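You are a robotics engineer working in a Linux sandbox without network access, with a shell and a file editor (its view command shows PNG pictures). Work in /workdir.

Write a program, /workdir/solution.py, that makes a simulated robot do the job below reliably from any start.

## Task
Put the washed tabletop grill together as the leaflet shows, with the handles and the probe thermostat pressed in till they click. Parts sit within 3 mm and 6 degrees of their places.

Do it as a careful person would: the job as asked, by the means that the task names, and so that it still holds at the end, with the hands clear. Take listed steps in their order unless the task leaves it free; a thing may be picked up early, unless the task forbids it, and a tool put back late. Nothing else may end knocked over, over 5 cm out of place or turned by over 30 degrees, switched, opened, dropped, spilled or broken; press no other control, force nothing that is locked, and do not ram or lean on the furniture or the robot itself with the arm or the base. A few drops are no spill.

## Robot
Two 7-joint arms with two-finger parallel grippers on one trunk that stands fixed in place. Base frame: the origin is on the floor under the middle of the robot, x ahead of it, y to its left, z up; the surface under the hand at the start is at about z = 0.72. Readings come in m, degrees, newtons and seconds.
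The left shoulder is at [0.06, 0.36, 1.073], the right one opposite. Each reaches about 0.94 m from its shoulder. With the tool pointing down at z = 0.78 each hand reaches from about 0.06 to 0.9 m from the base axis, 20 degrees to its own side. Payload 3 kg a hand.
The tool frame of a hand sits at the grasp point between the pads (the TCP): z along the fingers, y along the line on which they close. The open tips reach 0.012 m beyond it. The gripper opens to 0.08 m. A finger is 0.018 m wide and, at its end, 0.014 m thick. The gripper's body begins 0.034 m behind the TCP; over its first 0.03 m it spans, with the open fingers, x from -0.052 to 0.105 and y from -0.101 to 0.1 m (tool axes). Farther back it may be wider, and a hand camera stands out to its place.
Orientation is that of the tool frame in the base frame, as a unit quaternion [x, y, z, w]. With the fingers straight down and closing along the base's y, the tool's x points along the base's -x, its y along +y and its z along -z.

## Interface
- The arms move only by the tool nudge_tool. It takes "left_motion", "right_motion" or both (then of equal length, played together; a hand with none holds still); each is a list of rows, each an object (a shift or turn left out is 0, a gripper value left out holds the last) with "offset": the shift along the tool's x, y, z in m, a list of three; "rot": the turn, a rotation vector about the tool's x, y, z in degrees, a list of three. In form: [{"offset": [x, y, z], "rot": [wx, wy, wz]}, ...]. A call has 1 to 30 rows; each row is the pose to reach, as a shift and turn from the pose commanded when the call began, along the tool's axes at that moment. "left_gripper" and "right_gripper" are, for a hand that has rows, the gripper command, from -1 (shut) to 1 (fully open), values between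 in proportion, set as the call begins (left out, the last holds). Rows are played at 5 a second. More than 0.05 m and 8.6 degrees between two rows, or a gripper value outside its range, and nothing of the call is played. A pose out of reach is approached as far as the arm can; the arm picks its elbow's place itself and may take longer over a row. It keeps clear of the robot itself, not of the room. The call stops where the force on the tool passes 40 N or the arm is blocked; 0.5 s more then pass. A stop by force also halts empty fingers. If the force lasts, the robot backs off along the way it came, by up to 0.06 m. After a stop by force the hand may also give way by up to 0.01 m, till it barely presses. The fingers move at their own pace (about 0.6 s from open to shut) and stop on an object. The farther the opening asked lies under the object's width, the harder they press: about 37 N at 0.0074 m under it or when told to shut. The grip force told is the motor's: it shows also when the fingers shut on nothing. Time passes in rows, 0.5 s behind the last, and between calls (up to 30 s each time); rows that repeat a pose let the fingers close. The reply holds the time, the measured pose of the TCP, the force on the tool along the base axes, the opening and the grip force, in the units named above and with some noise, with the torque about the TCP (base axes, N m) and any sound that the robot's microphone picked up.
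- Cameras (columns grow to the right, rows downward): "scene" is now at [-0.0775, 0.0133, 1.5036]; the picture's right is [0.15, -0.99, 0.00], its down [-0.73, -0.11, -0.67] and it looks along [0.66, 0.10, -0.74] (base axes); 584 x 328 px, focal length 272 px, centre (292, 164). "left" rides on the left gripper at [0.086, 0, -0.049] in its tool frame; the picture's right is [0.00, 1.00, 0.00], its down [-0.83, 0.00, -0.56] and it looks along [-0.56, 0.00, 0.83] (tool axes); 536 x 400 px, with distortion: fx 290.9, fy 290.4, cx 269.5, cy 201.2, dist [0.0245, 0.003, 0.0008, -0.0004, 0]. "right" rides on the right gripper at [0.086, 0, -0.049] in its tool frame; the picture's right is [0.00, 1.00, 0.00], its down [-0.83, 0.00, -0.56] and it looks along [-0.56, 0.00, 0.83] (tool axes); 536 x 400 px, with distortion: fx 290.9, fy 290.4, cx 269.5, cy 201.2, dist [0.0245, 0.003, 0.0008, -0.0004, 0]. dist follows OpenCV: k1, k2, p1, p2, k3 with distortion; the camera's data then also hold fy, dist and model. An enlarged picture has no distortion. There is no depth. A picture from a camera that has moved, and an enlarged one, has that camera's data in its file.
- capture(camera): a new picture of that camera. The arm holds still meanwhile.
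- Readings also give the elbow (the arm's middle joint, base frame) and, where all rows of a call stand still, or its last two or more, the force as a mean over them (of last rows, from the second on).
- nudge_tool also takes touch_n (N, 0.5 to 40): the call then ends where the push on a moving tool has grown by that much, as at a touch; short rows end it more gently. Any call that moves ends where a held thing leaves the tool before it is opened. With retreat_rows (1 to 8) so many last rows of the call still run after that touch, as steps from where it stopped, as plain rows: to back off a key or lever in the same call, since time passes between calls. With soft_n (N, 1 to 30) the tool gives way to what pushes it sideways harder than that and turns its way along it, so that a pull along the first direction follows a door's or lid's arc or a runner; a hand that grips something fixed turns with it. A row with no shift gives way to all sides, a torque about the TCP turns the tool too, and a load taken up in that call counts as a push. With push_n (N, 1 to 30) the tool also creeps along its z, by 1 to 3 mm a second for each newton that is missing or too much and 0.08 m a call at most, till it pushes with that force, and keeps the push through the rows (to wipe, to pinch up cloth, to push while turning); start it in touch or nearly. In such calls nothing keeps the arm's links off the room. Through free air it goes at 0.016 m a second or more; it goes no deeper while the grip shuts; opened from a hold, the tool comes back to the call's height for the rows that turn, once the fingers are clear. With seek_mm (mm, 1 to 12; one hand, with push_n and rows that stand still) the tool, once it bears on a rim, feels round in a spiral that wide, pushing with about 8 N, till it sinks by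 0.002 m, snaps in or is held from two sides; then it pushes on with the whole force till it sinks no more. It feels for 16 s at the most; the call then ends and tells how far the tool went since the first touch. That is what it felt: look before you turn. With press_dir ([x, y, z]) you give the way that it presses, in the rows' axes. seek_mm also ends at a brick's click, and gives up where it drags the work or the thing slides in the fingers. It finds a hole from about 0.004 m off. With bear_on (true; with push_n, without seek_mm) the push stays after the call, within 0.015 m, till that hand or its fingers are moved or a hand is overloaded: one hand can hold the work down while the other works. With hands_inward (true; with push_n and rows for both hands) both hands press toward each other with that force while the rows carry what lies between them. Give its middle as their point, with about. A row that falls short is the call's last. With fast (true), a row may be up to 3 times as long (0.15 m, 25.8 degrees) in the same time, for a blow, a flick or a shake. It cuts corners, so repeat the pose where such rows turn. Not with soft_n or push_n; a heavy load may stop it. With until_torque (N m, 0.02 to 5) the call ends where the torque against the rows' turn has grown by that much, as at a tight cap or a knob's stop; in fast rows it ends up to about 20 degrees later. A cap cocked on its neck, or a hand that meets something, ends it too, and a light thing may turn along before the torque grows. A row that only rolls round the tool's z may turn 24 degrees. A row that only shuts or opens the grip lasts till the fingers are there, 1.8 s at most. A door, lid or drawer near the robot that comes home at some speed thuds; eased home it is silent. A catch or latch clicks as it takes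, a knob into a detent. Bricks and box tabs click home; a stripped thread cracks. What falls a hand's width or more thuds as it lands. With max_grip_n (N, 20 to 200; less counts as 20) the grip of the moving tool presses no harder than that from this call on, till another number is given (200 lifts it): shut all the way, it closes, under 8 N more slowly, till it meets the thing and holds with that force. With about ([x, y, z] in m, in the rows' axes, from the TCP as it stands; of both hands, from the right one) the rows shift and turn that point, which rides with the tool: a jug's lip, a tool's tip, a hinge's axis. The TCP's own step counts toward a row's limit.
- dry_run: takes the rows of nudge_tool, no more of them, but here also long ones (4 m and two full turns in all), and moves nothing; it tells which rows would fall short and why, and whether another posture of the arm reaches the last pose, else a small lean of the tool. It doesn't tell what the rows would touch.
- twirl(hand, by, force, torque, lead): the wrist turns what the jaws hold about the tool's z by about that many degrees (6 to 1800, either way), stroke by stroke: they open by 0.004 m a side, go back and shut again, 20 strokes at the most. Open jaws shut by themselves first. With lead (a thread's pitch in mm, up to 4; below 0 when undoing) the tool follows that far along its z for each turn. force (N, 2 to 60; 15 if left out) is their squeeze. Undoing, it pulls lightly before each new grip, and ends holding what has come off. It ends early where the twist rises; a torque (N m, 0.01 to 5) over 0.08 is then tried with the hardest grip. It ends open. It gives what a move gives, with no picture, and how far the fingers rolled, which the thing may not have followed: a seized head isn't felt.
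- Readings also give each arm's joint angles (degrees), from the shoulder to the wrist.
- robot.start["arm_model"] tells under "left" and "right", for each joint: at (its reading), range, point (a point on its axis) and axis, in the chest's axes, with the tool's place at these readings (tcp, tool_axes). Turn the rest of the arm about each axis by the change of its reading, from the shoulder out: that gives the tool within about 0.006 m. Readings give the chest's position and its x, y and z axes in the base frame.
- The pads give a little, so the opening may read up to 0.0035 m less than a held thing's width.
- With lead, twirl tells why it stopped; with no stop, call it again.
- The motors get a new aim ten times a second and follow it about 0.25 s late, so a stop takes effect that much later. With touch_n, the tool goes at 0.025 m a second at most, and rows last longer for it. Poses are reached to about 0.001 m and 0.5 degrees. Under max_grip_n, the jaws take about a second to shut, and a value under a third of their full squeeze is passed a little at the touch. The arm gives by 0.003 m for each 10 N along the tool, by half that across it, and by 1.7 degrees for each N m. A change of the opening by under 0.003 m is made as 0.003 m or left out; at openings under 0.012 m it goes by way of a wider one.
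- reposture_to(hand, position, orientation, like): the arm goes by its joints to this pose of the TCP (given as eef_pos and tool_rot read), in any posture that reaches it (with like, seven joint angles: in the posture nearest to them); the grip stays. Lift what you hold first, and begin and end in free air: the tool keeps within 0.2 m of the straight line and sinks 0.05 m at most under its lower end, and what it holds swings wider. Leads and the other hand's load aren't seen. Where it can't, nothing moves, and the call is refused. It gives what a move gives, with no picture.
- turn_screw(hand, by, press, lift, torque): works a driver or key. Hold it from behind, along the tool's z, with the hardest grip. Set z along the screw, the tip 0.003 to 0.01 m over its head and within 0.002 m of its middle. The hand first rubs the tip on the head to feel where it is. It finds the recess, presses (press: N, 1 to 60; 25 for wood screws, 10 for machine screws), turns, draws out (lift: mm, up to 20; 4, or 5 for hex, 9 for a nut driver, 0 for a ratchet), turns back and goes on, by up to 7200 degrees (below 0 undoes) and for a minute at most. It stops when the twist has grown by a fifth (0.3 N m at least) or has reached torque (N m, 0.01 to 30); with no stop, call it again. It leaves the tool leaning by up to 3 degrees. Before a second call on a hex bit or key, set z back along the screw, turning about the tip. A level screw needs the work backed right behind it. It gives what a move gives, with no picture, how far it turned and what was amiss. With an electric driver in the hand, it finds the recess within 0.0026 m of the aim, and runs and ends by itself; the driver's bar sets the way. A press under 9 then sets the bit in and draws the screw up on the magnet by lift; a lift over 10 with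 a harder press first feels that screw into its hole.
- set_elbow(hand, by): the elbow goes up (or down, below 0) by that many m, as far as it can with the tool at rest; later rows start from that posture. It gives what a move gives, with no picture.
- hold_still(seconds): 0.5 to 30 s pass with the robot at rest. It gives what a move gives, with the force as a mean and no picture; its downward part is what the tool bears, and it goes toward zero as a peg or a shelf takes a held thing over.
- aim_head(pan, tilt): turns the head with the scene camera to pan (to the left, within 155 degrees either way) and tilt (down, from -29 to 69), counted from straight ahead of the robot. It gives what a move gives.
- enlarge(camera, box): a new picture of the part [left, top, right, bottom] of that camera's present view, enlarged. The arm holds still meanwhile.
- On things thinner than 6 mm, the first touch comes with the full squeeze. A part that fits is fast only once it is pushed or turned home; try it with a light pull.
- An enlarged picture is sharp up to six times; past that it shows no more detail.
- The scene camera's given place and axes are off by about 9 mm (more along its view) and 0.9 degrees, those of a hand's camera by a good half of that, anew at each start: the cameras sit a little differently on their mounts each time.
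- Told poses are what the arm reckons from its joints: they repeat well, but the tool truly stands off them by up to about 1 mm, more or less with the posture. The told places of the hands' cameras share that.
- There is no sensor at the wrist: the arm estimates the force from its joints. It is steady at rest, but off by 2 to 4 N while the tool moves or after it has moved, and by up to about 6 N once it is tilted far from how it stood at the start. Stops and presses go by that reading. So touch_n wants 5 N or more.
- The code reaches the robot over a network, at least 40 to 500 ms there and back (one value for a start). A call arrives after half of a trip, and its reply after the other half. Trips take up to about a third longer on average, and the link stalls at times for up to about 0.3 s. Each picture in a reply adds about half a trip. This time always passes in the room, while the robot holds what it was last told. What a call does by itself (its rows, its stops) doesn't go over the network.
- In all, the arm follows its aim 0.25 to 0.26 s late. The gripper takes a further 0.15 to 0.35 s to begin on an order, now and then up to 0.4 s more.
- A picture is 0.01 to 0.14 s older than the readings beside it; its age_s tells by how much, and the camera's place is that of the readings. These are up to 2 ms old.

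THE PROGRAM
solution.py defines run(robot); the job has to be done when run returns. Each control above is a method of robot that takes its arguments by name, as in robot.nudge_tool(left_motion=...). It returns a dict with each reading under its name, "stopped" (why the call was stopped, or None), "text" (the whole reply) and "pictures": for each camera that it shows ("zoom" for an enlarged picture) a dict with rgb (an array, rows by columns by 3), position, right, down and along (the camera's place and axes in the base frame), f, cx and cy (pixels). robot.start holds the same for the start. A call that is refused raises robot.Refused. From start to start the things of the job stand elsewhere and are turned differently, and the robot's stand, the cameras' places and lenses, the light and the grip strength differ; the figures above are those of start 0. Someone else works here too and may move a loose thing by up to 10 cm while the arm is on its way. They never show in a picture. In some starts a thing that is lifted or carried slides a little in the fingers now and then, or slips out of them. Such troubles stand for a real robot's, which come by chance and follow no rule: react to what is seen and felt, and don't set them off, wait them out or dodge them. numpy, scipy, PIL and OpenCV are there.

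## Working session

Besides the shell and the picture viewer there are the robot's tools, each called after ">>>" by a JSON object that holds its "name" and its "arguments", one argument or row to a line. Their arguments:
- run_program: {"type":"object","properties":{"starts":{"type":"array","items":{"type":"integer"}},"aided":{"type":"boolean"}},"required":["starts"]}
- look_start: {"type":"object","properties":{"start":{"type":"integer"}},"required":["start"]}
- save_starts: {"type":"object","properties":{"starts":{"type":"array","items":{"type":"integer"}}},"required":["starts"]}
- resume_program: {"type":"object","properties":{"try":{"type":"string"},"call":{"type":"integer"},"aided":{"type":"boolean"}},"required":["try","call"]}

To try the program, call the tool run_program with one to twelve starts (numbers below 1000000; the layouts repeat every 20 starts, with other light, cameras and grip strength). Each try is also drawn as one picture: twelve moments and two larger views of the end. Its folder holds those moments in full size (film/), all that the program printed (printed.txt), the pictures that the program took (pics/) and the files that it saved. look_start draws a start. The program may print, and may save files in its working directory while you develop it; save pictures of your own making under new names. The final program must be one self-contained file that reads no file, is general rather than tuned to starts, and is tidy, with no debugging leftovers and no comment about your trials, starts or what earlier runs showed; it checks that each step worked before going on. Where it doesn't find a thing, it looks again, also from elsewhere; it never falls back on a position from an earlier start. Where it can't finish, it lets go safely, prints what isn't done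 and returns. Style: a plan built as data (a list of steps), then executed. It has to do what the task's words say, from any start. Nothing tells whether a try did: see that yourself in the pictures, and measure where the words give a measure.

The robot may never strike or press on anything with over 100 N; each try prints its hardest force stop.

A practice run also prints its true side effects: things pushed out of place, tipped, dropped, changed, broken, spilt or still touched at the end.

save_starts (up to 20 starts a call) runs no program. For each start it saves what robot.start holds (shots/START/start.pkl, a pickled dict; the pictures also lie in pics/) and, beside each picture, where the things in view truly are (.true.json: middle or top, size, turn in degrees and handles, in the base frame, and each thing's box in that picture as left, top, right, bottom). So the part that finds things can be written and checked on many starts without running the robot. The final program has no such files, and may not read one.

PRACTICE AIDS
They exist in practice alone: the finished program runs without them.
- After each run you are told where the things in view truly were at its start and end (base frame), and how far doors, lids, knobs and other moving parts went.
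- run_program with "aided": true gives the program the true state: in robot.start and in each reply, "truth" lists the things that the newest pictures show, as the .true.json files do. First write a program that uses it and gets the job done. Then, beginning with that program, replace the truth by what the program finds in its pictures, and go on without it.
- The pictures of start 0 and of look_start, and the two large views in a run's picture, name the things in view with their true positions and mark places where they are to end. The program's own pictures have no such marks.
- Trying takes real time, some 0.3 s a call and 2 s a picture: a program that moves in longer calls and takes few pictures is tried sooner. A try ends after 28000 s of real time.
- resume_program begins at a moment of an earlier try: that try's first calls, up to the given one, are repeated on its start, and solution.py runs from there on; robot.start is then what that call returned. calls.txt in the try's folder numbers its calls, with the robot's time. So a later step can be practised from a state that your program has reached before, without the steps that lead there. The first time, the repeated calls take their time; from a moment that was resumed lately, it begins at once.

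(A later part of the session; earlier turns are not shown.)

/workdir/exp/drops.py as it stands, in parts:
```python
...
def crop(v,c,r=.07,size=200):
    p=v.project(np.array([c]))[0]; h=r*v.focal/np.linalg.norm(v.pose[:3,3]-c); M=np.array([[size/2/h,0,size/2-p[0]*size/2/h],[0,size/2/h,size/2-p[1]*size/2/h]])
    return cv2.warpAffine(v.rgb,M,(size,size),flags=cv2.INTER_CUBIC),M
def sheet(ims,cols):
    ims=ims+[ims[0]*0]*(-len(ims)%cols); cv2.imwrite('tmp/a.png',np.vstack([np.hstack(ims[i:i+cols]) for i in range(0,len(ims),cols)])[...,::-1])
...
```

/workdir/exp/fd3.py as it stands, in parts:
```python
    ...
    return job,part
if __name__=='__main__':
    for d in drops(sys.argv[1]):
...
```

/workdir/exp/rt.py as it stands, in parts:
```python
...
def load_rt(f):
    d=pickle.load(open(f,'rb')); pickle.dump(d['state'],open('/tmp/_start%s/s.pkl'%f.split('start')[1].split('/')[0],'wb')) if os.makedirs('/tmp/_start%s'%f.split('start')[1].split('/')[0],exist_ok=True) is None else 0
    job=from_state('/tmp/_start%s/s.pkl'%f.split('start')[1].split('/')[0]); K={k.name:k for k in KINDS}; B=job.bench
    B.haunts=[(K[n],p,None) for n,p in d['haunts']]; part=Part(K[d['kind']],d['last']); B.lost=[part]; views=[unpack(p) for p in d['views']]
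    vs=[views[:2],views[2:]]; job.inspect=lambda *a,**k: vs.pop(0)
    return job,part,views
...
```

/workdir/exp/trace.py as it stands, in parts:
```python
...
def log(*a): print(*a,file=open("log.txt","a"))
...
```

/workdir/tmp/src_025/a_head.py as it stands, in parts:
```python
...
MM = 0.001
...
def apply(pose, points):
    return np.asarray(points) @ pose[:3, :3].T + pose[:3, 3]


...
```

>>> {"name": "run_program", "arguments": {
  "starts": [202,203,205,207,209,210,211,213,214,215,217,218],
  "aided": true
}}

```text
start 202: the program ran to its end; ended at 2295 s after 948 calls; force stops 0; side effects: none; picture: runs/027_start202/film.png
truly, at the start (base frame, m): grill housing middle [0.665, 0.265, 0.751], turned -90.0 degrees; cooking plate middle [0.589, 0.616, 0.739], turned -84.0 degrees; heat reflector middle [0.767, 0.634, 0.735], turned -84.0 degrees; insulator middle [0.65, 0.05, 0.739], turned -90.0 degrees; insulator middle [0.65, 0.007, 0.739], turned -90.0 degrees; insulator middle [0.594, 0.088, 0.728], turned 3.0 degrees; insulator middle [0.65, -0.079, 0.739], turned -90.0 degrees; heating element middle [0.813, -0.054, 0.737], turned 74.0 degrees; grease chute middle [0.65, -0.128, 0.739], turned -90.0 degrees; grease cup middle [0.554, -0.075, 0.739], turned -90.0 degrees; bun warmer middle [0.68, -0.228, 0.733], turned 173.0 degrees; long splash guard middle [0.855, 0.24, 0.759], turned -96.0 degrees; sloped splash guard middle [0.83, 0.243, 0.759], turned -96.0 degrees; sloped splash guard middle [0.805, 0.245, 0.759], turned -96.0 degrees; carrying handle middle [0.705, 0.018, 0.751], turned 0.0 degrees; carrying handle middle [0.705, -0.092, 0.751], turned 0.0 degrees
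truly, at the end (base frame, m): grill housing middle [0.662, 0.265, 0.751], turned -91.0 degrees; cooking plate middle [0.589, 0.616, 0.739], turned -84.0 degrees; heat reflector middle [0.766, 0.635, 0.735], turned -84.0 degrees; insulator middle [0.718, 0.36, 0.771], turned 102.0 degrees; insulator middle [0.608, 0.36, 0.771], turned -149.0 degrees; insulator middle [0.606, 0.171, 0.771], turned -128.0 degrees; insulator middle [0.716, 0.17, 0.771], turned 93.0 degrees; heating element middle [0.813, -0.054, 0.737], turned 74.0 degrees; grease chute middle [0.726, 0.258, 0.765], turned -88.0 degrees; grease cup middle [0.589, 0.267, 0.743], turned -90.0 degrees; bun warmer middle [0.705, 0.266, 0.826], turned -90.0 degrees; long splash guard middle [0.753, 0.265, 0.799], turned -91.0 degrees; sloped splash guard middle [0.669, 0.393, 0.799], turned -1.0 degrees; sloped splash guard middle [0.666, 0.138, 0.799], turned -1.0 degrees; carrying handle middle [0.664, 0.418, 0.782], turned 90.0 degrees; carrying handle middle [0.661, 0.112, 0.782], turned 90.0 degrees

start 203: the program ran to its end; ended at 2046 s after 808 calls; force stops 0; side effects: tg plate on the floor; picture: runs/027_start203/film.png
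truly, at the start (base frame, m): grill housing middle [0.615, 0.115, 0.751], turned -90.0 degrees; cooking plate middle [0.519, 0.454, 0.739], turned -84.0 degrees; heat reflector middle [0.705, 0.498, 0.735], turned 84.0 degrees; insulator middle [0.695, -0.191, 0.739], turned -42.0 degrees; insulator middle [0.553, -0.222, 0.739], turned -91.0 degrees; insulator middle [0.614, -0.104, 0.739], turned 158.0 degrees; insulator middle [0.6, -0.229, 0.739], turned -90.0 degrees; heating element middle [0.791, -0.18, 0.734], turned -96.0 degrees; grease chute middle [0.6, -0.278, 0.739], turned -90.0 degrees; grease cup middle [0.481, -0.237, 0.739], turned -5.0 degrees; bun warmer middle [0.587, -0.401, 0.733], turned -19.0 degrees; long splash guard middle [0.807, 0.081, 0.759], turned -94.0 degrees; sloped splash guard middle [0.782, 0.083, 0.759], turned -94.0 degrees; sloped splash guard middle [0.757, 0.084, 0.759], turned -94.0 degrees; carrying handle middle [0.655, -0.132, 0.751], turned 0.0 degrees; carrying handle middle [0.655, -0.242, 0.751], turned 0.0 degrees
truly, at the end (base frame, m): grill housing middle [0.62, 0.116, 0.751], turned -89.0 degrees; cooking plate middle [0.495, 0.439, 0.013], turned -60.0 degrees; heat reflector middle [0.62, 0.115, 0.767], turned -89.0 degrees; insulator middle [0.562, 0.21, 0.773], turned 165.0 degrees; insulator middle [0.565, 0.02, 0.773], turned 98.0 degrees; insulator middle [0.672, 0.211, 0.773], turned -1.0 degrees; heating element middle [0.619, 0.115, 0.771], turned -89.0 degrees; grease chute middle [0.53, 0.115, 0.786], turned -89.0 degrees; grease cup middle [0.481, -0.236, 0.739], turned -5.0 degrees; bun warmer middle [0.661, 0.117, 0.825], turned -89.0 degrees; long splash guard middle [0.728, 0.106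, 0.754], turned -90.0 degrees; sloped splash guard middle [0.621, 0.242, 0.799], turned 1.0 degrees; sloped splash guard middle [0.626, -0.01, 0.799], turned 1.0 degrees; carrying handle middle [0.618, 0.195, 0.781], turned 90.0 degrees; carrying handle middle [0.617, 0.269, 0.782], turned -89.0 degrees; probe thermostat middle [0.504, 0.026, 0.748], turned -89.0 degrees
Stopped, since DEV time limit. Not done: grease cup.

start 205: the program ran to its end; ended at 1874 s after 824 calls; force stops 0; side effects: tg plate on the floor; tg thermostat is still touched; picture: runs/027_start205/film.png
truly, at the start (base frame, m): grill housing middle [0.515, 0.065, 0.751], turned -90.0 degrees; cooking plate middle [0.435, 0.406, 0.739], turned -86.0 degrees; heat reflector middle [0.649, 0.468, 0.735], turned -86.0 degrees; insulator middle [0.483, -0.137, 0.739], turned 88.0 degrees; insulator middle [0.512, -0.194, 0.739], turned -172.0 degrees; insulator middle [0.5, -0.236, 0.739], turned -90.0 degrees; insulator middle [0.5, -0.279, 0.739], turned -90.0 degrees; heating element middle [0.68, -0.376, 0.734], turned 92.0 degrees; grease chute middle [0.513, -0.323, 0.739], turned 85.0 degrees; grease cup middle [0.406, -0.282, 0.739], turned -130.0 degrees; bun warmer middle [0.47, -0.439, 0.733], turned 18.0 degrees; long splash guard middle [0.698, 0.068, 0.759], turned -89.0 degrees; sloped splash guard middle [0.673, 0.067, 0.759], turned -89.0 degrees; sloped splash guard middle [0.648, 0.067, 0.759], turned -89.0 degrees; carrying handle middle [0.555, -0.182, 0.751], turned 0.0 degrees; carrying handle middle [0.555, -0.292, 0.751], turned 0.0 degrees
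truly, at the end (base frame, m): grill housing middle [0.515, 0.065, 0.751], turned -90.0 degrees; cooking plate middle [0.163, 0.342, 0.013], turned -118.0 degrees; heat reflector middle [0.515, 0.066, 0.767], turned -90.0 degrees; insulator middle [0.46, 0.161, 0.773], turned -168.0 degrees; insulator middle [0.57, -0.03, 0.773], turned 26.0 degrees; heating element middle [0.515, 0.064, 0.771], turned -90.0 degrees; grease chute middle [0.426, 0.066, 0.771], turned -90.0 degrees; grease cup middle [0.442, 0.064, 0.743], turned -90.0 degrees; bun warmer middle [0.557, 0.063, 0.826], turned 90.0 degrees; long splash guard middle [0.605, 0.064, 0.799], turned -90.0 degrees; sloped splash guard middle [0.519, 0.192, 0.799], turned 0.0 degrees; sloped splash guard middle [0.52, -0.063, 0.799], turned 0.0 degrees; carrying handle middle [0.515, -0.088, 0.782], turned -90.0 degrees; carrying handle middle [0.515, 0.218, 0.782], turned -90.0 degrees; plate drying board middle [0.518, 0.412, 0.723], turned -86.0 degrees; fittings drying board middle [0.515, -0.27, 0.729], turned -90.0 degrees

start 207: the program ran to its end; ended at 2286 s after 802 calls; force stops 0; side effects: tg thermostat on the floor; picture: runs/027_start207/film.png
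truly, at the start (base frame, m): grill housing middle [0.565, 0.165, 0.751], turned -90.0 degrees; cooking plate middle [0.493, 0.541, 0.739], turned -92.0 degrees; heat reflector middle [0.66, 0.564, 0.735], turned -93.0 degrees; insulator middle [0.569, -0.038, 0.739], turned 21.0 degrees; insulator middle [0.538, -0.18, 0.739], turned 22.0 degrees; insulator middle [0.55, -0.136, 0.739], turned -90.0 degrees; insulator middle [0.533, -0.041, 0.739], turned 37.0 degrees; heating element middle [0.686, -0.136, 0.737], turned -90.0 degrees; grease chute middle [0.432, 0.006, 0.733], turned 68.0 degrees; grease cup middle [0.454, -0.175, 0.739], turned -90.0 degrees; bun warmer middle [0.565, -0.282, 0.736], turned 0.0 degrees; long splash guard middle [0.764, 0.161, 0.759], turned -93.0 degrees; sloped splash guard middle [0.739, 0.163, 0.759], turned -93.0 degrees; sloped splash guard middle [0.714, 0.164, 0.759], turned -93.0 degrees; carrying handle middle [0.605, -0.082, 0.751], turned 0.0 degrees; carrying handle middle [0.605, -0.192, 0.751], turned 0.0 degrees
truly, at the end (base frame, m): grill housing middle [0.565, 0.165, 0.751], turned -90.0 degrees; cooking plate middle [0.565, 0.161, 0.79], turned -90.0 degrees; heat reflector middle [0.565, 0.166, 0.767], turned -90.0 degrees; insulator middle [0.619, 0.07, 0.773], turned -99.0 degrees; heating element middle [0.566, 0.165, 0.771], turned -90.0 degrees; grease chute middle [0.475, 0.165, 0.771], turned 90.0 degrees; grease cup middle [0.492, 0.166, 0.743], turned -90.0 degrees; bun warmer middle [0.524, 0.507, 0.733], turned -89.0 degrees; long splash guard middle [0.656, 0.164, 0.799], turned -90.0 degrees; sloped splash guard middle [0.571, 0.292, 0.799], turned 0.0 degrees; sloped splash guard middle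 [0.656, -0.04, 0.736], turned 19.0 degrees; carrying handle middle [0.561, 0.244, 0.803], turned -118.0 degrees; carrying handle middle [0.565, 0.012, 0.782], turned -90.0 degrees; probe thermostat middle [0.449, 0.092, 0.017], turned -75.0 degrees; plate drying board middle [0.576, 0.538, 0.723], turned -92.0 degrees; fittings drying board middle [0.565, -0.17, 0.729], turned -90.0 degrees

start 209: the program ran to its end; ended at 2478 s after 888 calls; force stops 1, the hardest at 46 N; side effects: none; picture: runs/027_start209/film.png
truly, at the start (base frame, m): grill housing middle [0.565, 0.215, 0.751], turned -90.0 degrees; cooking plate middle [0.481, 0.562, 0.739], turned -98.0 degrees; heat reflector middle [0.659, 0.538, 0.735], turned -98.0 degrees; insulator middle [0.55, 0.0, 0.739], turned -90.0 degrees; heating element middle [0.686, -0.086, 0.737], turned -90.0 degrees; grease chute middle [0.55, -0.178, 0.739], turned -90.0 degrees; grease cup middle [0.454, -0.125, 0.739], turned -90.0 degrees; bun warmer middle [0.565, -0.232, 0.736], turned 0.0 degrees; long splash guard middle [0.758, 0.18, 0.759], turned -97.0 degrees; sloped splash guard middle [0.733, 0.183, 0.759], turned -97.0 degrees; sloped splash guard middle [0.708, 0.186, 0.759], turned -97.0 degrees; carrying handle middle [0.605, -0.032, 0.751], turned 0.0 degrees; carrying handle middle [0.605, -0.142, 0.751], turned 0.0 degrees; probe thermostat middle [0.457, -0.02, 0.743], turned -90.0 degrees; fittings drying board middle [0.565, -0.12, 0.729], turned -90.0 degrees; splash guard holder middle [0.736, 0.183, 0.729], turned -97.0 degrees
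truly, at the end (base frame, m): grill housing middle [0.564, 0.217, 0.751], turned -89.0 degrees; cooking plate middle [0.481, 0.562, 0.739], turned -98.0 degrees; heat reflector middle [0.566, 0.217, 0.767], turned -89.0 degrees; insulator middle [0.617, 0.313, 0.773], turned -7.0 degrees; insulator middle [0.531, -0.092, 0.739], turned 52.0 degrees; heating element middle [0.565, 0.216, 0.771], turned -89.0 degrees; grease chute middle [0.533, -0.068, 0.742], turned -64.0 degrees; grease cup middle [0.497, -0.032, 0.757], turned -64.0 degrees; bun warmer middle [0.565, -0.232, 0.736], turned 0.0 degrees; long splash guard middle [0.786, 0.283, 0.758], turned -60.0 degrees; sloped splash guard middle [0.765, 0.27, 0.758], turned -60.0 degrees; sloped splash guard middle [0.7, 0.183, 0.73], turned -86.0 degrees; carrying handle middle [0.567, 0.064, 0.782], turned 91.0 degrees; carrying handle middle [0.561, 0.37, 0.782], turned 91.0 degrees; probe thermostat middle [0.456, 0.009, 0.746], turned -15.0 degrees; plate drying board middle [0.564, 0.551, 0.723], turned -98.0 degrees

start 210: the program ran to its end; ended at 1612 s after 794 calls; force stops 0; side effects: tg plate on the floor; picture: runs/027_start210/film.png
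truly, at the start (base frame, m): grill housing middle [0.665, 0.165, 0.751], turned -90.0 degrees; cooking plate middle [0.595, 0.54, 0.739], turned -90.0 degrees; heat reflector middle [0.774, 0.539, 0.735], turned -90.0 degrees; insulator middle [0.65, -0.05, 0.739], turned -90.0 degrees; insulator middle [0.65, -0.093, 0.739], turned -90.0 degrees; insulator middle [0.665, -0.136, 0.739], turned -14.0 degrees; insulator middle [0.65, -0.179, 0.739], turned -90.0 degrees; heating element middle [0.832, -0.197, 0.734], turned -175.0 degrees; grease chute middle [0.65, -0.228, 0.739], turned -90.0 degrees; grease cup middle [0.533, -0.177, 0.739], turned 132.0 degrees; bun warmer middle [0.698, -0.337, 0.733], turned 156.0 degrees; long splash guard middle [0.861, 0.119, 0.759], turned -90.0 degrees; sloped splash guard middle [0.836, 0.119, 0.759], turned -90.0 degrees; sloped splash guard middle [0.811, 0.119, 0.759], turned -90.0 degrees; carrying handle middle [0.705, -0.082, 0.751], turned 0.0 degrees; carrying handle middle [0.705, -0.192, 0.751], turned 0.0 degrees
truly, at the end (base frame, m): grill housing middle [0.666, 0.165, 0.751], turned -90.0 degrees; cooking plate middle [0.052, 0.567, 0.013], turned -115.0 degrees; heat reflector middle [0.667, 0.165, 0.767], turned -90.0 degrees; insulator middle [0.722, 0.07, 0.773], turned 161.0 degrees; insulator middle [0.721, 0.259, 0.773], turned -36.0 degrees; insulator middle [0.611, 0.259, 0.773], turned 158.0 degrees; insulator middle [0.611, 0.071, 0.773], turned -169.0 degrees; heating element middle [0.667, 0.165, 0.771], turned -90.0 degrees; grease chute middle [0.577, 0.166, 0.771], turned -91.0 degrees; grease cup middle [0.593, 0.166, 0.743], turned -90.0 degrees; bun warmer middle [0.709, 0.166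, 0.826], turned -91.0 degrees; long splash guard middle [0.758, 0.164, 0.799], turned -90.0 degrees; sloped splash guard middle [0.671, 0.292, 0.799], turned 0.0 degrees; sloped splash guard middle [0.672, 0.039, 0.799], turned 0.0 degrees; carrying handle middle [0.666, 0.318, 0.782], turned 90.0 degrees; carrying handle middle [0.666, 0.012, 0.782], turned -90.0 degrees

start 211: the program ran to its end; ended at 1765 s after 869 calls; force stops 0; side effects: tg plate on the floor; picture: runs/027_start211/film.png
truly, at the start (base frame, m): grill housing middle [0.665, 0.115, 0.751], turned -90.0 degrees; cooking plate middle [0.593, 0.535, 0.739], turned -111.0 degrees; heat reflector middle [0.786, 0.436, 0.735], turned -95.0 degrees; insulator middle [0.697, -0.113, 0.739], turned 45.0 degrees; insulator middle [0.746, -0.074, 0.733], turned 20.0 degrees; insulator middle [0.679, -0.195, 0.739], turned -89.0 degrees; insulator middle [0.68, -0.238, 0.739], turned -89.0 degrees; heating element middle [0.815, -0.193, 0.737], turned -89.0 degrees; grease chute middle [0.68, -0.287, 0.739], turned -89.0 degrees; grease cup middle [0.584, -0.235, 0.739], turned -89.0 degrees; bun warmer middle [0.696, -0.341, 0.736], turned 1.0 degrees; long splash guard middle [0.861, 0.061, 0.759], turned -96.0 degrees; sloped splash guard middle [0.836, 0.064, 0.759], turned -96.0 degrees; sloped splash guard middle [0.811, 0.066, 0.759], turned -96.0 degrees; carrying handle middle [0.734, -0.14, 0.751], turned 1.0 degrees; carrying handle middle [0.735, -0.25, 0.751], turned 1.0 degrees
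truly, at the end (base frame, m): grill housing middle [0.663, 0.115, 0.751], turned -90.0 degrees; cooking plate middle [0.379, 0.537, 0.013], turned -56.0 degrees; heat reflector middle [0.663, 0.115, 0.767], turned -90.0 degrees; insulator middle [0.718, 0.21, 0.773], turned -77.0 degrees; insulator middle [0.609, 0.02, 0.773], turned 174.0 degrees; heating element middle [0.663, 0.114, 0.771], turned -90.0 degrees; grease chute middle [0.573, 0.114, 0.771], turned -90.0 degrees; grease cup middle [0.59, 0.114, 0.743], turned -90.0 degrees; bun warmer middle [0.696, -0.341, 0.736], turned 1.0 degrees; long splash guard middle [0.754, 0.115, 0.799], turned -90.0 degrees; sloped splash guard middle [0.668, 0.242, 0.799], turned 0.0 degrees; sloped splash guard middle [0.85, -0.099, 0.734], turned 176.0 degrees; carrying handle middle [0.665, -0.038, 0.782], turned 90.0 degrees; carrying handle middle [0.662, 0.268, 0.782], turned -89.0 degrees; probe thermostat middle [0.547, 0.026, 0.748], turned -90.0 degrees; plate drying board middle [0.69, 0.445, 0.723], turned -95.0 degrees

start 213: the program ran to its end; ended at 2338 s after 976 calls; force stops 0; side effects: none; picture: runs/027_start213/film.png
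truly, at the start (base frame, m): grill housing middle [0.515, 0.215, 0.751], turned -90.0 degrees; cooking plate middle [0.39, 0.621, 0.738], turned 84.0 degrees; heat reflector middle [0.626, 0.54, 0.735], turned -79.0 degrees; insulator middle [0.457, -0.206, 0.739], turned -45.0 degrees; insulator middle [0.515, -0.014, 0.739], turned -145.0 degrees; insulator middle [0.415, -0.196, 0.739], turned 72.0 degrees; insulator middle [0.606, -0.197, 0.739], turned 167.0 degrees; heating element middle [0.636, -0.086, 0.737], turned -90.0 degrees; grease chute middle [0.527, -0.223, 0.739], turned -58.0 degrees; grease cup middle [0.404, -0.125, 0.739], turned -90.0 degrees; bun warmer middle [0.492, -0.323, 0.73], turned -166.0 degrees; long splash guard middle [0.71, 0.233, 0.759], turned -89.0 degrees; sloped splash guard middle [0.685, 0.232, 0.759], turned -89.0 degrees; sloped splash guard middle [0.66, 0.232, 0.759], turned -89.0 degrees; carrying handle middle [0.555, -0.032, 0.751], turned 0.0 degrees; carrying handle middle [0.555, -0.142, 0.751], turned 0.0 degrees
truly, at the end (base frame, m): grill housing middle [0.463, 0.223, 0.751], turned -85.0 degrees; cooking plate middle [0.462, 0.224, 0.79], turned -85.0 degrees; heat reflector middle [0.463, 0.223, 0.767], turned -85.0 degrees; insulator middle [0.509, 0.323, 0.773], turned -176.0 degrees; insulator middle [0.4, 0.313, 0.773], turned -27.0 degrees; heating element middle [0.462, 0.222, 0.771], turned -85.0 degrees; grease chute middle [0.373, 0.215, 0.771], turned 95.0 degrees; grease cup middle [0.39, 0.217, 0.743], turned -85.0 degrees; bun warmer middle [0.506, 0.226, 0.826], turned -85.0 degrees; long splash guard middle [0.663, 0.233, 0.739], turned -89.0 degrees; sloped splash guard middle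 [0.457, 0.351, 0.799], turned 5.0 degrees; sloped splash guard middle [0.478, 0.097, 0.799], turned 5.0 degrees; carrying handle middle [0.476, 0.071, 0.782], turned -85.0 degrees; carrying handle middle [0.45, 0.376, 0.782], turned 95.0 degrees; probe thermostat middle [0.354, 0.125, 0.748], turned -85.0 degrees; plate drying board middle [0.508, 0.54, 0.723], turned -92.0 degrees

start 214: the program ran to its end; ended at 1688 s after 719 calls; force stops 0; side effects: none; picture: runs/027_start214/film.png
truly, at the start (base frame, m): grill housing middle [0.665, 0.115, 0.751], turned -90.0 degrees; cooking plate middle [0.618, 0.492, 0.739], turned -90.0 degrees; heat reflector middle [0.797, 0.492, 0.735], turned -90.0 degrees; insulator middle [0.591, -0.071, 0.733], turned -86.0 degrees; insulator middle [0.65, -0.143, 0.739], turned -90.0 degrees; insulator middle [0.609, -0.308, 0.739], turned -169.0 degrees; insulator middle [0.724, -0.313, 0.739], turned -69.0 degrees; heating element middle [0.786, -0.186, 0.737], turned -90.0 degrees; grease chute middle [0.54, -0.307, 0.739], turned -136.0 degrees; grease cup middle [0.554, -0.225, 0.739], turned -90.0 degrees; bun warmer middle [0.671, -0.379, 0.733], turned -176.0 degrees; long splash guard middle [0.863, 0.122, 0.759], turned -90.0 degrees; sloped splash guard middle [0.838, 0.122, 0.759], turned -90.0 degrees; sloped splash guard middle [0.813, 0.122, 0.759], turned -90.0 degrees; carrying handle middle [0.705, -0.132, 0.751], turned 0.0 degrees; carrying handle middle [0.705, -0.242, 0.751], turned 0.0 degrees
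truly, at the end (base frame, m): grill housing middle [0.665, 0.115, 0.751], turned -90.0 degrees; cooking plate middle [0.665, 0.116, 0.79], turned -89.0 degrees; heat reflector middle [0.665, 0.114, 0.767], turned -90.0 degrees; insulator middle [0.72, 0.21, 0.773], turned -68.0 degrees; insulator middle [0.61, 0.209, 0.773], turned 81.0 degrees; heating element middle [0.666, 0.114, 0.771], turned -90.0 degrees; grease chute middle [0.577, 0.116, 0.771], turned -90.0 degrees; grease cup middle [0.592, 0.115, 0.743], turned -90.0 degrees; bun warmer middle [0.708, 0.116, 0.826], turned 90.0 degrees; long splash guard middle [0.897, 0.124, 0.734], turned -91.0 degrees; sloped splash guard middle [0.671, 0.243, 0.799], turned 0.0 degrees; sloped splash guard middle [0.671, -0.013, 0.799], turned 0.0 degrees; carrying handle middle [0.635, 0.01, 0.806], turned 91.0 degrees; carrying handle middle [0.665, -0.038, 0.782], turned -90.0 degrees; probe thermostat middle [0.535, -0.06, 0.74], turned 50.0 degrees; plate drying board middle [0.701, 0.492, 0.723], turned -90.0 degrees

start 215: the program ran to its end; ended at 1796 s after 761 calls; force stops 0; side effects: tg plate on the floor; picture: runs/027_start215/film.png
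truly, at the start (base frame, m): grill housing middle [0.665, 0.265, 0.751], turned -90.0 degrees; cooking plate middle [0.611, 0.642, 0.739], turned -95.0 degrees; heat reflector middle [0.789, 0.628, 0.735], turned -95.0 degrees; insulator middle [0.627, 0.051, 0.739], turned 140.0 degrees; insulator middle [0.636, -0.037, 0.739], turned 98.0 degrees; insulator middle [0.67, -0.039, 0.739], turned -100.0 degrees; insulator middle [0.657, -0.079, 0.739], turned -86.0 degrees; heating element middle [0.84, -0.138, 0.734], turned 94.0 degrees; grease chute middle [0.66, -0.128, 0.739], turned -86.0 degrees; grease cup middle [0.561, -0.082, 0.739], turned -86.0 degrees; bun warmer middle [0.653, -0.243, 0.733], turned -151.0 degrees; long splash guard middle [0.853, 0.307, 0.759], turned -88.0 degrees; sloped splash guard middle [0.828, 0.306, 0.759], turned -88.0 degrees; sloped splash guard middle [0.803, 0.306, 0.759], turned -88.0 degrees; carrying handle middle [0.705, 0.022, 0.751], turned 4.0 degrees; carrying handle middle [0.713, -0.088, 0.751], turned 4.0 degrees
truly, at the end (base frame, m): grill housing middle [0.667, 0.265, 0.751], turned -89.0 degrees; cooking plate middle [0.362, 0.67, 0.013], turned -116.0 degrees; heat reflector middle [0.669, 0.266, 0.767], turned -89.0 degrees; insulator middle [0.612, 0.359, 0.773], turned -171.0 degrees; insulator middle [0.614, 0.169, 0.773], turned 9.0 degrees; insulator middle [0.721, 0.36, 0.773], turned -74.0 degrees; insulator middle [0.724, 0.17, 0.773], turned 150.0 degrees; heating element middle [0.669, 0.265, 0.771], turned -90.0 degrees; grease chute middle [0.579, 0.264, 0.771], turned -89.0 degrees; grease cup middle [0.522, 0.12, 0.77], turned -29.0 degrees; bun warmer middle [0.711, 0.265, 0.826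], turned 91.0 degrees; long splash guard middle [0.758, 0.266, 0.799], turned -89.0 degrees; sloped splash guard middle [0.67, 0.393, 0.799], turned 1.0 degrees; sloped splash guard middle [0.674, 0.138, 0.799], turned 1.0 degrees; carrying handle middle [0.666, 0.418, 0.782], turned 91.0 degrees; carrying handle middle [0.669, 0.112, 0.782], turned -89.0 degrees

start 217: the program ran to its end; ended at 2452 s after 1362 calls; force stops 0; side effects: tg plate on the floor; picture: runs/027_start217/film.png
truly, at the start (base frame, m): grill housing middle [0.515, 0.215, 0.751], turned -90.0 degrees; cooking plate middle [0.417, 0.545, 0.739], turned -84.0 degrees; heat reflector middle [0.595, 0.564, 0.735], turned -84.0 degrees; heating element middle [0.684, -0.146, 0.737], turned -100.0 degrees; grease chute middle [0.506, -0.191, 0.739], turned -90.0 degrees; grease cup middle [0.407, -0.15, 0.739], turned -173.0 degrees; bun warmer middle [0.463, -0.298, 0.73], turned -21.0 degrees; long splash guard middle [0.714, 0.167, 0.759], turned -94.0 degrees; sloped splash guard middle [0.689, 0.169, 0.759], turned -94.0 degrees; sloped splash guard middle [0.664, 0.17, 0.759], turned -94.0 degrees; carrying handle middle [0.56, -0.044, 0.751], turned 0.0 degrees; carrying handle middle [0.561, -0.154, 0.751], turned 0.0 degrees; probe thermostat middle [0.413, -0.033, 0.743], turned -90.0 degrees; fittings drying board middle [0.521, -0.133, 0.729], turned -90.0 degrees; splash guard holder middle [0.692, 0.169, 0.729], turned -94.0 degrees; yellow t-shirt middle [0.833, 0.472, 0.764], its own corners (two of the hem, then the upper outer ends) [[0.84, 0.378, 0.723], [0.813, 0.482, 0.722], [0.961, 0.391, 0.732], [0.773, 0.403, 0.721]], the middle of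 its top edge [0.864, 0.581, 0.724], 12% lying open
truly, at the end (base frame, m): grill housing middle [0.515, 0.215, 0.751], turned -90.0 degrees; heat reflector middle [0.514, 0.215, 0.767], turned -90.0 degrees; insulator middle [0.46, 0.12, 0.773], turned 81.0 degrees; insulator middle [0.57, 0.119, 0.773], turned -152.0 degrees; insulator middle [0.569, 0.31, 0.773], turned -180.0 degrees; heating element middle [0.516, 0.214, 0.771], turned -90.0 degrees; grease chute middle [0.426, 0.215, 0.771], turned -90.0 degrees; grease cup middle [0.407, -0.15, 0.739], turned -173.0 degrees; bun warmer middle [0.463, -0.298, 0.73], turned -21.0 degrees; long splash guard middle [0.683, 0.174, 0.739], turned -95.0 degrees; sloped splash guard middle [0.519, 0.342, 0.799], turned 0.0 degrees; sloped splash guard middle [0.565, 0.111, 0.787], turned -67.0 degrees; carrying handle middle [0.515, 0.062, 0.782], turned -90.0 degrees; carrying handle middle [0.515, 0.368, 0.782], turned 90.0 degrees; plate drying board middle [0.5, 0.554, 0.723], turned -84.0 degrees
Stopped, since DEV time limit. Not done: grease cup.

start 218: the program ran to its end; ended at 1910 s after 798 calls; force stops 0; side effects: none; picture: runs/027_start218/film.png
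truly, at the start (base frame, m): grill housing middle [0.565, 0.065, 0.751], turned -90.0 degrees; cooking plate middle [0.511, 0.422, 0.739], turned -86.0 degrees; heat reflector middle [0.689, 0.434, 0.735], turned -86.0 degrees; insulator middle [0.435, -0.108, 0.733], turned -154.0 degrees; insulator middle [0.55, -0.193, 0.739], turned -90.0 degrees; insulator middle [0.55, -0.236, 0.739], turned -90.0 degrees; insulator middle [0.557, -0.177, 0.739], turned 101.0 degrees; heating element middle [0.703, -0.248, 0.737], turned -98.0 degrees; grease chute middle [0.55, -0.328, 0.739], turned -90.0 degrees; grease cup middle [0.455, -0.275, 0.739], turned -90.0 degrees; bun warmer middle [0.565, -0.382, 0.736], turned 0.0 degrees; long splash guard middle [0.747, 0.023, 0.759], turned -93.0 degrees; sloped splash guard middle [0.722, 0.024, 0.759], turned -93.0 degrees; sloped splash guard middle [0.697, 0.025, 0.759], turned -93.0 degrees; carrying handle middle [0.605, -0.182, 0.751], turned 0.0 degrees; carrying handle middle [0.605, -0.292, 0.751], turned 0.0 degrees
truly, at the end (base frame, m): grill housing middle [0.565, 0.065, 0.751], turned -90.0 degrees; cooking plate middle [0.388, 0.239, 0.736], turned -99.0 degrees; heat reflector middle [0.565, 0.065, 0.767], turned -90.0 degrees; insulator middle [0.621, -0.031, 0.773], turned -156.0 degrees; insulator middle [0.62, 0.16, 0.773], turned 21.0 degrees; insulator middle [0.51, 0.159, 0.773], turned -19.0 degrees; insulator middle [0.51, -0.03, 0.773], turned 130.0 degrees; heating element middle [0.565, 0.065, 0.771], turned -90.0 degrees; grease chute middle [0.476, 0.063, 0.771], turned 90.0 degrees; grease cup middle [0.492, 0.064, 0.743], turned -90.0 degrees; bun warmer middle [0.564, -0.381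, 0.736], turned 0.0 degrees; long splash guard middle [0.656, 0.064, 0.799], turned -90.0 degrees; sloped splash guard middle [0.57, 0.192, 0.799], turned 0.0 degrees; sloped splash guard middle [0.672, 0.045, 0.754], turned -90.0 degrees; carrying handle middle [0.565, 0.218, 0.782], turned -90.0 degrees; carrying handle middle [0.566, -0.088, 0.782], turned 90.0 degrees
```

```bash
cd /workdir && cat > exp/dsum.py <<'E'
import glob,re,sys,collections
rows=[]
for f in sorted(glob.glob(sys.argv[1]+'/log.txt')):
    L=open(f).read().split('\n'); n=f.split('start')[1][:-8]
    for i,l in enumerate(L):
        m=re.match(r' DROP (.*) k (\d) \[([^\]]*)\] call (\d+)',l)
        if m:
            j=next((k for k in range(i,len(L)) if L[k].startswith((' DONE',' FAILED'))),len(L)-1); seg=L[i:j+1]
            lies=next((x[7:] for x in seg if x.startswith('  LIES')),''); p=[round(float(x)) for x in m[3].split()]
            ts=[(sum((int(a)-b)**2 for a,b in zip(t[:2],p)),t) for t in re.findall(r'\((-?\d+),(-?\d+),(-?\d+)\|(-?\d+),(\w+)',lies)]
            t=min(ts)[1] if ts else '?'
            rts=''.join('-' if '-> []' in x else '+' for x in seg if 'RETRACE' in x); takes=sum(x.startswith(' TAKE') for x in seg)
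            res='ok' if L[j].startswith(' DONE') else re.sub(r'.*?(GiveUp|Lost|Trouble)\((.*?)\).*',r'\1 \2',L[j])[-40:]
            rows.append((m[1].split()[-1],n,'k'+m[2],'z%d'%p[2],'c'+m[4],'(%s)'%','.join(t),rts,'t%d'%takes,res))
for k in dict.fromkeys(r[0] for r in rows):
    rs=[r for r in rows if r[0]==k]; print(k,sum(r[-1]=='ok' for r in rs),'/',len(rs),'ok z:',' '.join(r[3][1:] for r in rs if r[-1]=='ok'))
    for r in rs:
        if r[-1]!='ok': print('    ',*r[1:])
E
python3 exp/dsum.py 'runs/027_*'
```

```text
chute 8 / 12 ok z: 51 77 67 71 52 67 66 61
     202 k8 z92 c53 (33,0,45,-90,81) -- t0 GiveUp 
     203 k8 z92 c57 (-90,1,66,-90,36) -- t0 GiveUp 
     209 k2 z61 c55 (-32,-279,22,-52,74) -- t0 GiveUp 
     211 k8 z92 c54 (-90,-1,51,-90,0) +++++++ t7 t come between the fingers as it should'
reflector 10 / 11 ok z: 86 75 80 84 80 88 84 91 92 111
     202 k0 z67 c97 (102,368,15,-84,0) +++ t3 at reflector does not go into its place'
insulator 12 / 12 ok z: 84 52 82 66 65 62 86 76 80 71 85 82
handle 10 / 12 ok z: 68 80 82 76 67 83 78 72 81 56
     207 k7 z99 c467 (-4,101,86,-44,90) -- t0 GiveUp 
     214 k3 z113 c398 (-5,-65,93,142,180) -- t0 GiveUp 
guard 4 / 12 ok z: 51 95 100 79
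     203 k5 z82 c585 (109,-9,34,-90,16) +++++++ t0  be brought to its place by either hand'
     207 k7 z110 c578 (91,-205,16,19,82) -- t0 GiveUp 
     209 k0 z95 c642 (166,-30,38,-97,10) +-- t1 GiveUp 
     211 k3 z108 c684 (206,-54,39,-95,4) -- t0 GiveUp 
     213 k0 z140 c703 (201,-8,19,-94,90) -- t0 GiveUp 
     214 k0 z50 c533 (232,9,14,-91,108) -- t0 GiveUp 
     217 k4 z90 c538 (43,-95,67,-54,90) -- t0 GiveUp 
     218 k1 z82 c562 (106,-20,34,-90,11) -+++++++ t0  be brought to its place by either hand'
warmer 7 / 7 ok z: 127 119 107 141 116 110 63
thermostat 6 / 12 ok z: 105 50 65 80 57 97
     202 k5 z85 c818 (?) -- t0 GiveUp 
     205 k6 z91 c730 (?) -- t0 GiveUp 
     207 k8 z105 c644 (?) -- t0 GiveUp 
     209 k4 z79 c779 (-112,-204,28,-91,98) -- t0 GiveUp 
     214 k8 z104 c631 (?) -- t0 GiveUp 
     217 k5 z84 c1335 (?) -- t0 GiveUp 
cup 8 / 10 ok z: 136 125 82 126 96 79 111 98
     209 k3 z100 c817 (-71,-248,37,-65,29) +-+-- t0 GiveUp 
     215 k4 z112 c734 (-148,-142,50,-30,90) -- t0 GiveUp 
element 10 / 10 ok z: 96 87 80 81 96 83 80 80 83 68
plate 3 / 10 ok z: 135 108 133
     203 k0 z131 c325 (-120,324,-707,-60,180) -+-- t1 GiveUp 
     205 k1 z134 c444 (-352,277,-707,-118,180) -- t0 GiveUp 
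     210 k0 z123 c326 (-613,402,-707,-115,0) -- t0 GiveUp 
     211 k1 z127 c451 (-283,422,-707,-56,0) -+-- t1 GiveUp 
     215 k0 z123 c346 (-303,405,-707,-116,0) -- t0 GiveUp 
     217 k0 z131 c364 (?) -+-- t1 GiveUp 
     218 k5 z145 c363 (-157,166,43,-103,26) -- t0 GiveUp 
```

```bash
cd /workdir && cat > exp/dview.py <<'E'
# crops round the true place in the views of the first retrace after a drop
from exp.rt import *
import re
from exp.drops import crop,sheet
def after_drop(n,word,run='027'):
    d=f'runs/{run}_start{n}'; L=open(d+'/log.txt').read().split('\n'); i=next(i for i,l in enumerate(L) if l.startswith(' DROP') and word in l)
    k=int(next(l for l in L[i:] if 'RETRACE' in l).split()[1]); return d+'/rt%02d.pkl'%k
if __name__=='__main__':
    ims=[]
    for a in sys.argv[3:]:
        n,word,*p=a.split(','); f=after_drop(n,word); job,part,views=load_rt(f); c=apply(job.bench.housing,np.array(p,float)*MM) if p else part.middle*(1,1,0)+Z*.75
        for k in eval(sys.argv[2]):
            im,_=crop(views[min(k,len(views)-1)],c,float(sys.argv[1]),300); cv2.putText(im,'%s %s'%(n,f[-8:-4]),(2,14),0,.5,(0,255,0),1); ims.append(im)
    sheet(ims,6)
E
./py exp/dview.py 0.11 "[0,2,3]" 203,guard,109,-9,34 218,guard,106,-20,34 209,guard,166,-30,38 211,guard,206,-54,39 213,guard,201,-8,19 214,guard,232,9,14 207,guard,91,-205,16 217,guard,43,-95,67
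```

```text
(no output)
```

View /workdir/tmp/a.png

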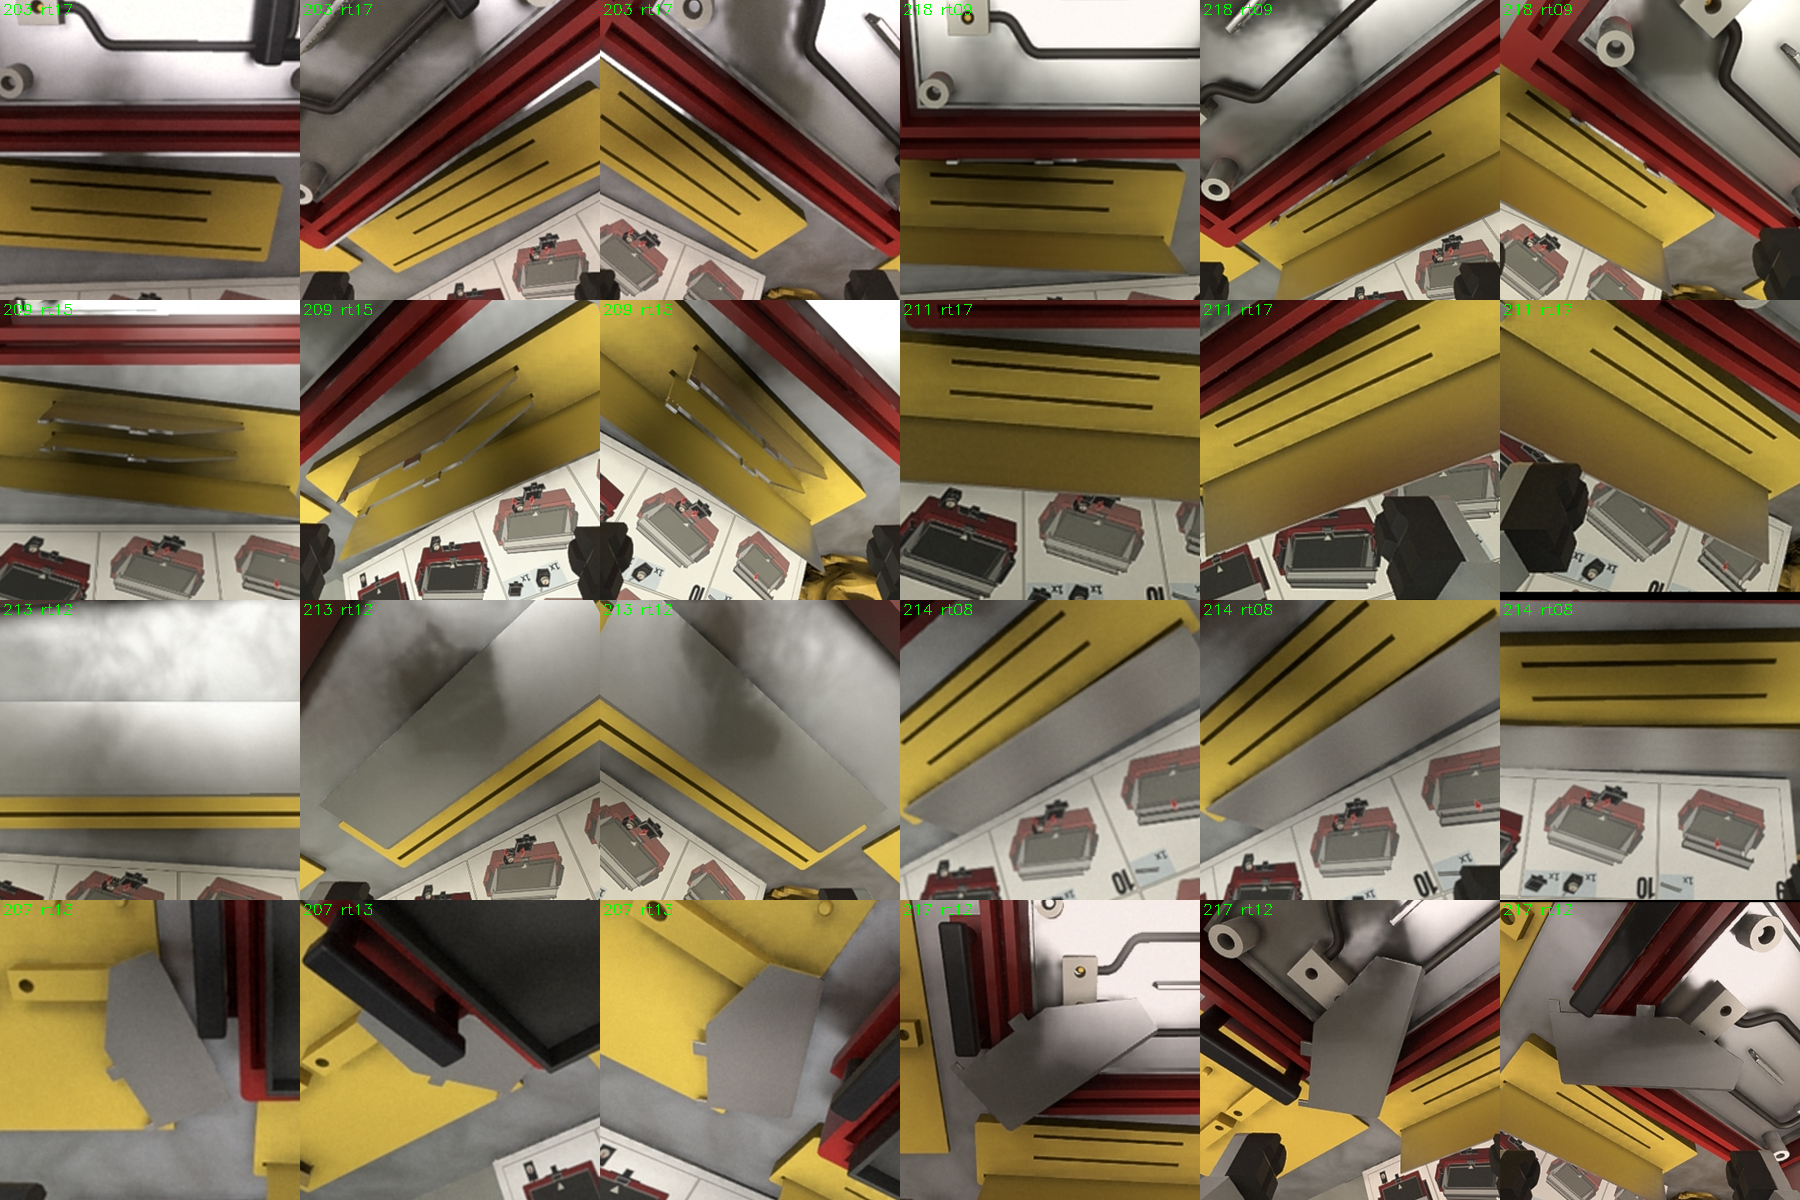

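```bash
cd /workdir && f(){ awk "/ DROP $2/{p=1} p{print; n++} /^ (DONE|FAILED)/{if(p)exit}" runs/027_start$1/log.txt | sed -E 's/  +/ /g; s/\[ /[/g; s/moved \[[^]]*\] in housing/@/; s/array//; s/ FIT//' | grep -v LIES | cut -c1-${4:-170} | head -$3; }; f 209 sloped 16; echo; f 211 "grease chute" 12; echo;  f 209 "grease cup" 14; sed -n 655,662p runs/027_start209/calls.txt; grep -n -i "force" runs/027_start209/log.txt | head -3 | cut -c1-250
```

```text
 DROP sloped splash guard k 0 [169. -31.6 95.1 3.7 -2.9 -97. ] call 642
 TROUBLE Lost('the sloped splash guard was dropped') call 642
 #644 t1589 l go<move<let_go n6 err [-0.4 -0.3 -0.6 0. 0. 0. ] F [0.9 0.1 -1.1] gap 9.2 q 
 #645 t1593 l go<move<travel n15 g80.0 err [-0.5 1.4 -0.2 -0.1 -0.1 0.1] F [0.9 -0.2 1. ] gap 79.5 q [-4 -28 -12 154 -7 53 -10] 
 f196_follow_housing_housing 0.94/1249 @ [0. -0. 0. 0. 0. -0.]
 #648 t1597 l go<move<travel n11 g80.0 err [-0.1 -1. 0.4 0.1 0.4 0.1] F [-1.8 0.9 1.9] gap 79.5 q [13 31 2 90 2 71 14] 
 #650 t1601 l go<move<travel n12 g80.0 err [-0.4 0.1 -0.7 -0.1 -0. -0. ] F [0.2 0.2 1.3] gap 79.5 q [6 31 9 90 -16 65 -54] 
 #652 t1604 l go<move<travel n7 g80.0 err [0.3 0.8 -0.1 0.1 0.1 0.1] F [-0.3 0.7 1.3] gap 79.5 q 
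 #654 t1608 l go<move<travel n13 g80.0 err [-0.1 -0.4 1.2 0.1 -0.1 -0.1] F [0.1 0.5 1.1] gap 79.5 q [26 34 -9 100 5 45 55] 
 RETRACE 15 sloped splash guard last [169. -31.6 95.1 3.7 -2.9 -97. ] -> [(([169.6, -32.3, 4.4, 7.4, -7.5, -96.7]), False)] 17s
 TAKE sloped splash guard left hold 26 slack -22 at [144.1 -30.6 4.7 3.1 -3.6 -96.9] to [5. 129. 44. 0. 0. 0.]
 #656 t1644 l go<move<travel n20 g17 err [0.2 -0.4 -1. -0.3 -0.2 0.1] F [1.6 0. 0.1] gap 16.8 q [16 32 -1 118 -44 4 -39] 
 f197_follow_housing_housing 0.82/1145 @ [0. 0. 0. 0. 0. -0.]
 f198_take_guard 0.92/179 @ [143.9 -30.9 4. 3.3 -3.8 -96.9]
 #659 t1647 l go<move<settle n4 err [-0.4 0.6 0.5 0.1 0.3 0. ] F [0.5 1.1 0.9] gap 16.8 q 
 #660 t1649 l go<feel<take n8 {'touch_n': 7} err [-0.4 -0.2 -0.3 -0.1 -0.1 -0.1] F [1.2 0.3 1. ] gap 16.8 q 

 DROP grease chute k 8 [-90. -0.6 92.3 0.1 0. 0.2] call 54
 TROUBLE Lost('the grease chute was dropped') call 54
 #56 t161 r go<move<let_go n6 err [-0.5 0.1 -0.5 0. 0. 0. ] F [0. -0.5 2.6] gap 25.2 q 
 #57 t165 r go<move<travel n16 g80.0 err [0.7 0.3 -0.6 0.1 -0.2 0.1] F [-0.2 0. 0.9] gap 80.0 q [-11 -28 -4 154 -2 53 -14] 
 f006_follow_housing_housing 0.92/1565 @ [-0. 0.1 0. -0. 0. 0. ]
 #60 t168 l go<move<travel n11 g80.0 err [1.2 -0.6 -1. 0.3 0.3 0.2] F [1. 0.4 1.4] gap 80.0 q [2 11 24 119 1 62 26] 
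 #62 t171 l go<move<travel n12 g80.0 err [0.5 -0. 0.1 -0.3 0.1 0.2] F [2.1 -0.1 0. ] gap 80.0 q [-1 12 27 119 -17 59 -40] 
 #64 t174 l go<move<travel n7 g80.0 err [0.2 0. -0.1 0. -0.1 -0.3] F [1.4 1.1 2. ] gap 80.0 q 
 #66 t177 l go<move<travel n13 g80.0 err [-0.6 -0.6 0.2 0.1 -0. 0.1] F [-0.1 0.1 0.1] gap 80.0 q [17 17 12 126 -8 37 75] 
 RETRACE 1 grease chute last [-90. -0.6 92.3 0.1 0. 0.2] -> [(([-90.1, -0.9, 38.4, -0. , -0.1, 0.4]), True)] 15s
 TAKE grease chute left hold 0 slack 0 at [-90.1 -0.9 38.4 -0. -0.1 0.4] to [-89. 0. 38. 0. 0. 0.]
 #68 t182 l go<move<travel n19 g28 err [0.1 -0.6 -0.5 -0.1 0.1 -0.1] F [0.1 -0.2 0.3] gap 27.9 q [-6 28 32 122 -25 36 -47] 

 DROP grease cup k 3 [-99.9 -211.8 100. -0.1 -0.3 -0.7] call 817
 TROUBLE Lost('the grease cup was dropped') call 817
 #819 t2197 r go<move<let_go n6 err [0.3 -0.2 0. -0. 0. 0.1] F [-0.2 0. 0.5] gap 29.3 q 
 #820 t2202 r go<move<travel n20 g80.0 err [-1.2 -1.4 -1.4 0.2 -0. -0.2] F [0.8 1.3 1.4] gap 79.9 q [8 -27 -9 158 -6 50 -30] 
 #821 t2204 r go<move<travel n6 g80.0 err [-0.8 0.5 0.3 0.1 0. 0.1] F [-1. 0.4 -0.3] gap 79.9 q 
 f213_follow_housing_housing 0.94/1250 @ [-0. 0. 0. 0. 0. 0.]
 #824 t2209 l go<move<travel n13 g80.0 err [-0.6 -0.8 -0.7 0.2 -0.1 -0.2] F [-0.7 1.4 1.2] gap 79.9 q [30 5 12 126 8 58 37] 
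 #826 t2213 l go<move<travel n12 g80.0 err [-0. 0.2 -0.1 0.4 0. 0.4] F [-0.4 0.7 0.6] gap 79.9 q [27 5 14 126 -9 59 -30] 
 #828 t2216 l go<move<travel n7 g80.0 err [0.1 0.5 -0.1 -0.2 -0.1 -0.2] F [0.2 0.6 2.1] gap 79.9 q 
 #830 t2220 l go<move<travel n13 g80.0 err [-0.1 -0.5 0.1 -0.1 -0.2 -0.1] F [0.3 2. 1.5] gap 79.9 q [44 14 2 130 -4 37 89] 
 RETRACE 26 grease cup last [-99.9 -211.8 100. -0.1 -0.3 -0.7] -> [(([-77.4, -242. , 26.4, 27.8, 8.5, 24.7]), False)] 54s
 TROUBLE(choose) Lost('the grease cup cannot be brought to its place by either hand') call 831
 #833 t2252 l go<move<travel n14 g80.0 err [-0.9 1.3 2.3 0.3 0.1 0.1] F [0.9 -0.4 0.5] gap 79.9 q [17 -31 -33 153 -20 56 0] 
 #835 t2257 r go<move<travel n12 g80.0 err [2.2 0.5 0.5 -0.1 -0. -0. ] F [1.1 -0.7 3.9] gap 79.9 q [21 8 18 125 6 58 35] 
655 1608.6 s enlarge
656 1643.7 s nudge_tool
657 1644.1 s enlarge
658 1644.7 s enlarge
659 1646.7 s nudge_tool
660 1649.2 s nudge_tool
661 1651.8 s nudge_tool
662 1653.5 s nudge_tool
729:   #666 t1664 l go<move<travel n18   err [-33.  -53.5 -34.9  -4.2  -9.8  22.9] F [ 2.1 -1.7  8.4] gap 1.5 q [  4  14   3 127  -9  29  -9] stopped in row 15 (left hand): the force on the tool passed its limit at 46 N (the readings are from 
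730: TROUBLE Trouble('the left hand could not go on (stopped in row 15 (left hand): the force on the tool passed its limit at 46 N (the readings are from after the stop); the commanded pose is now the measured one)') call 666
```

```bash
cd /workdir && ./py exp/dview.py 0.07 "[0,2,3]" 202,chute,33,0,45 203,chute,-90,1,66 209,chute,-32,-279,22 211,chute,-90,-1,51 207,handle,-4,101,86 214,handle,-5,-65,93 209,thermostat,-112,-204,28 214,thermostat,-130,-175,20 209,cup,-71,-248,37 215,cup,-148,-142,50
```

```text
(no output)
```

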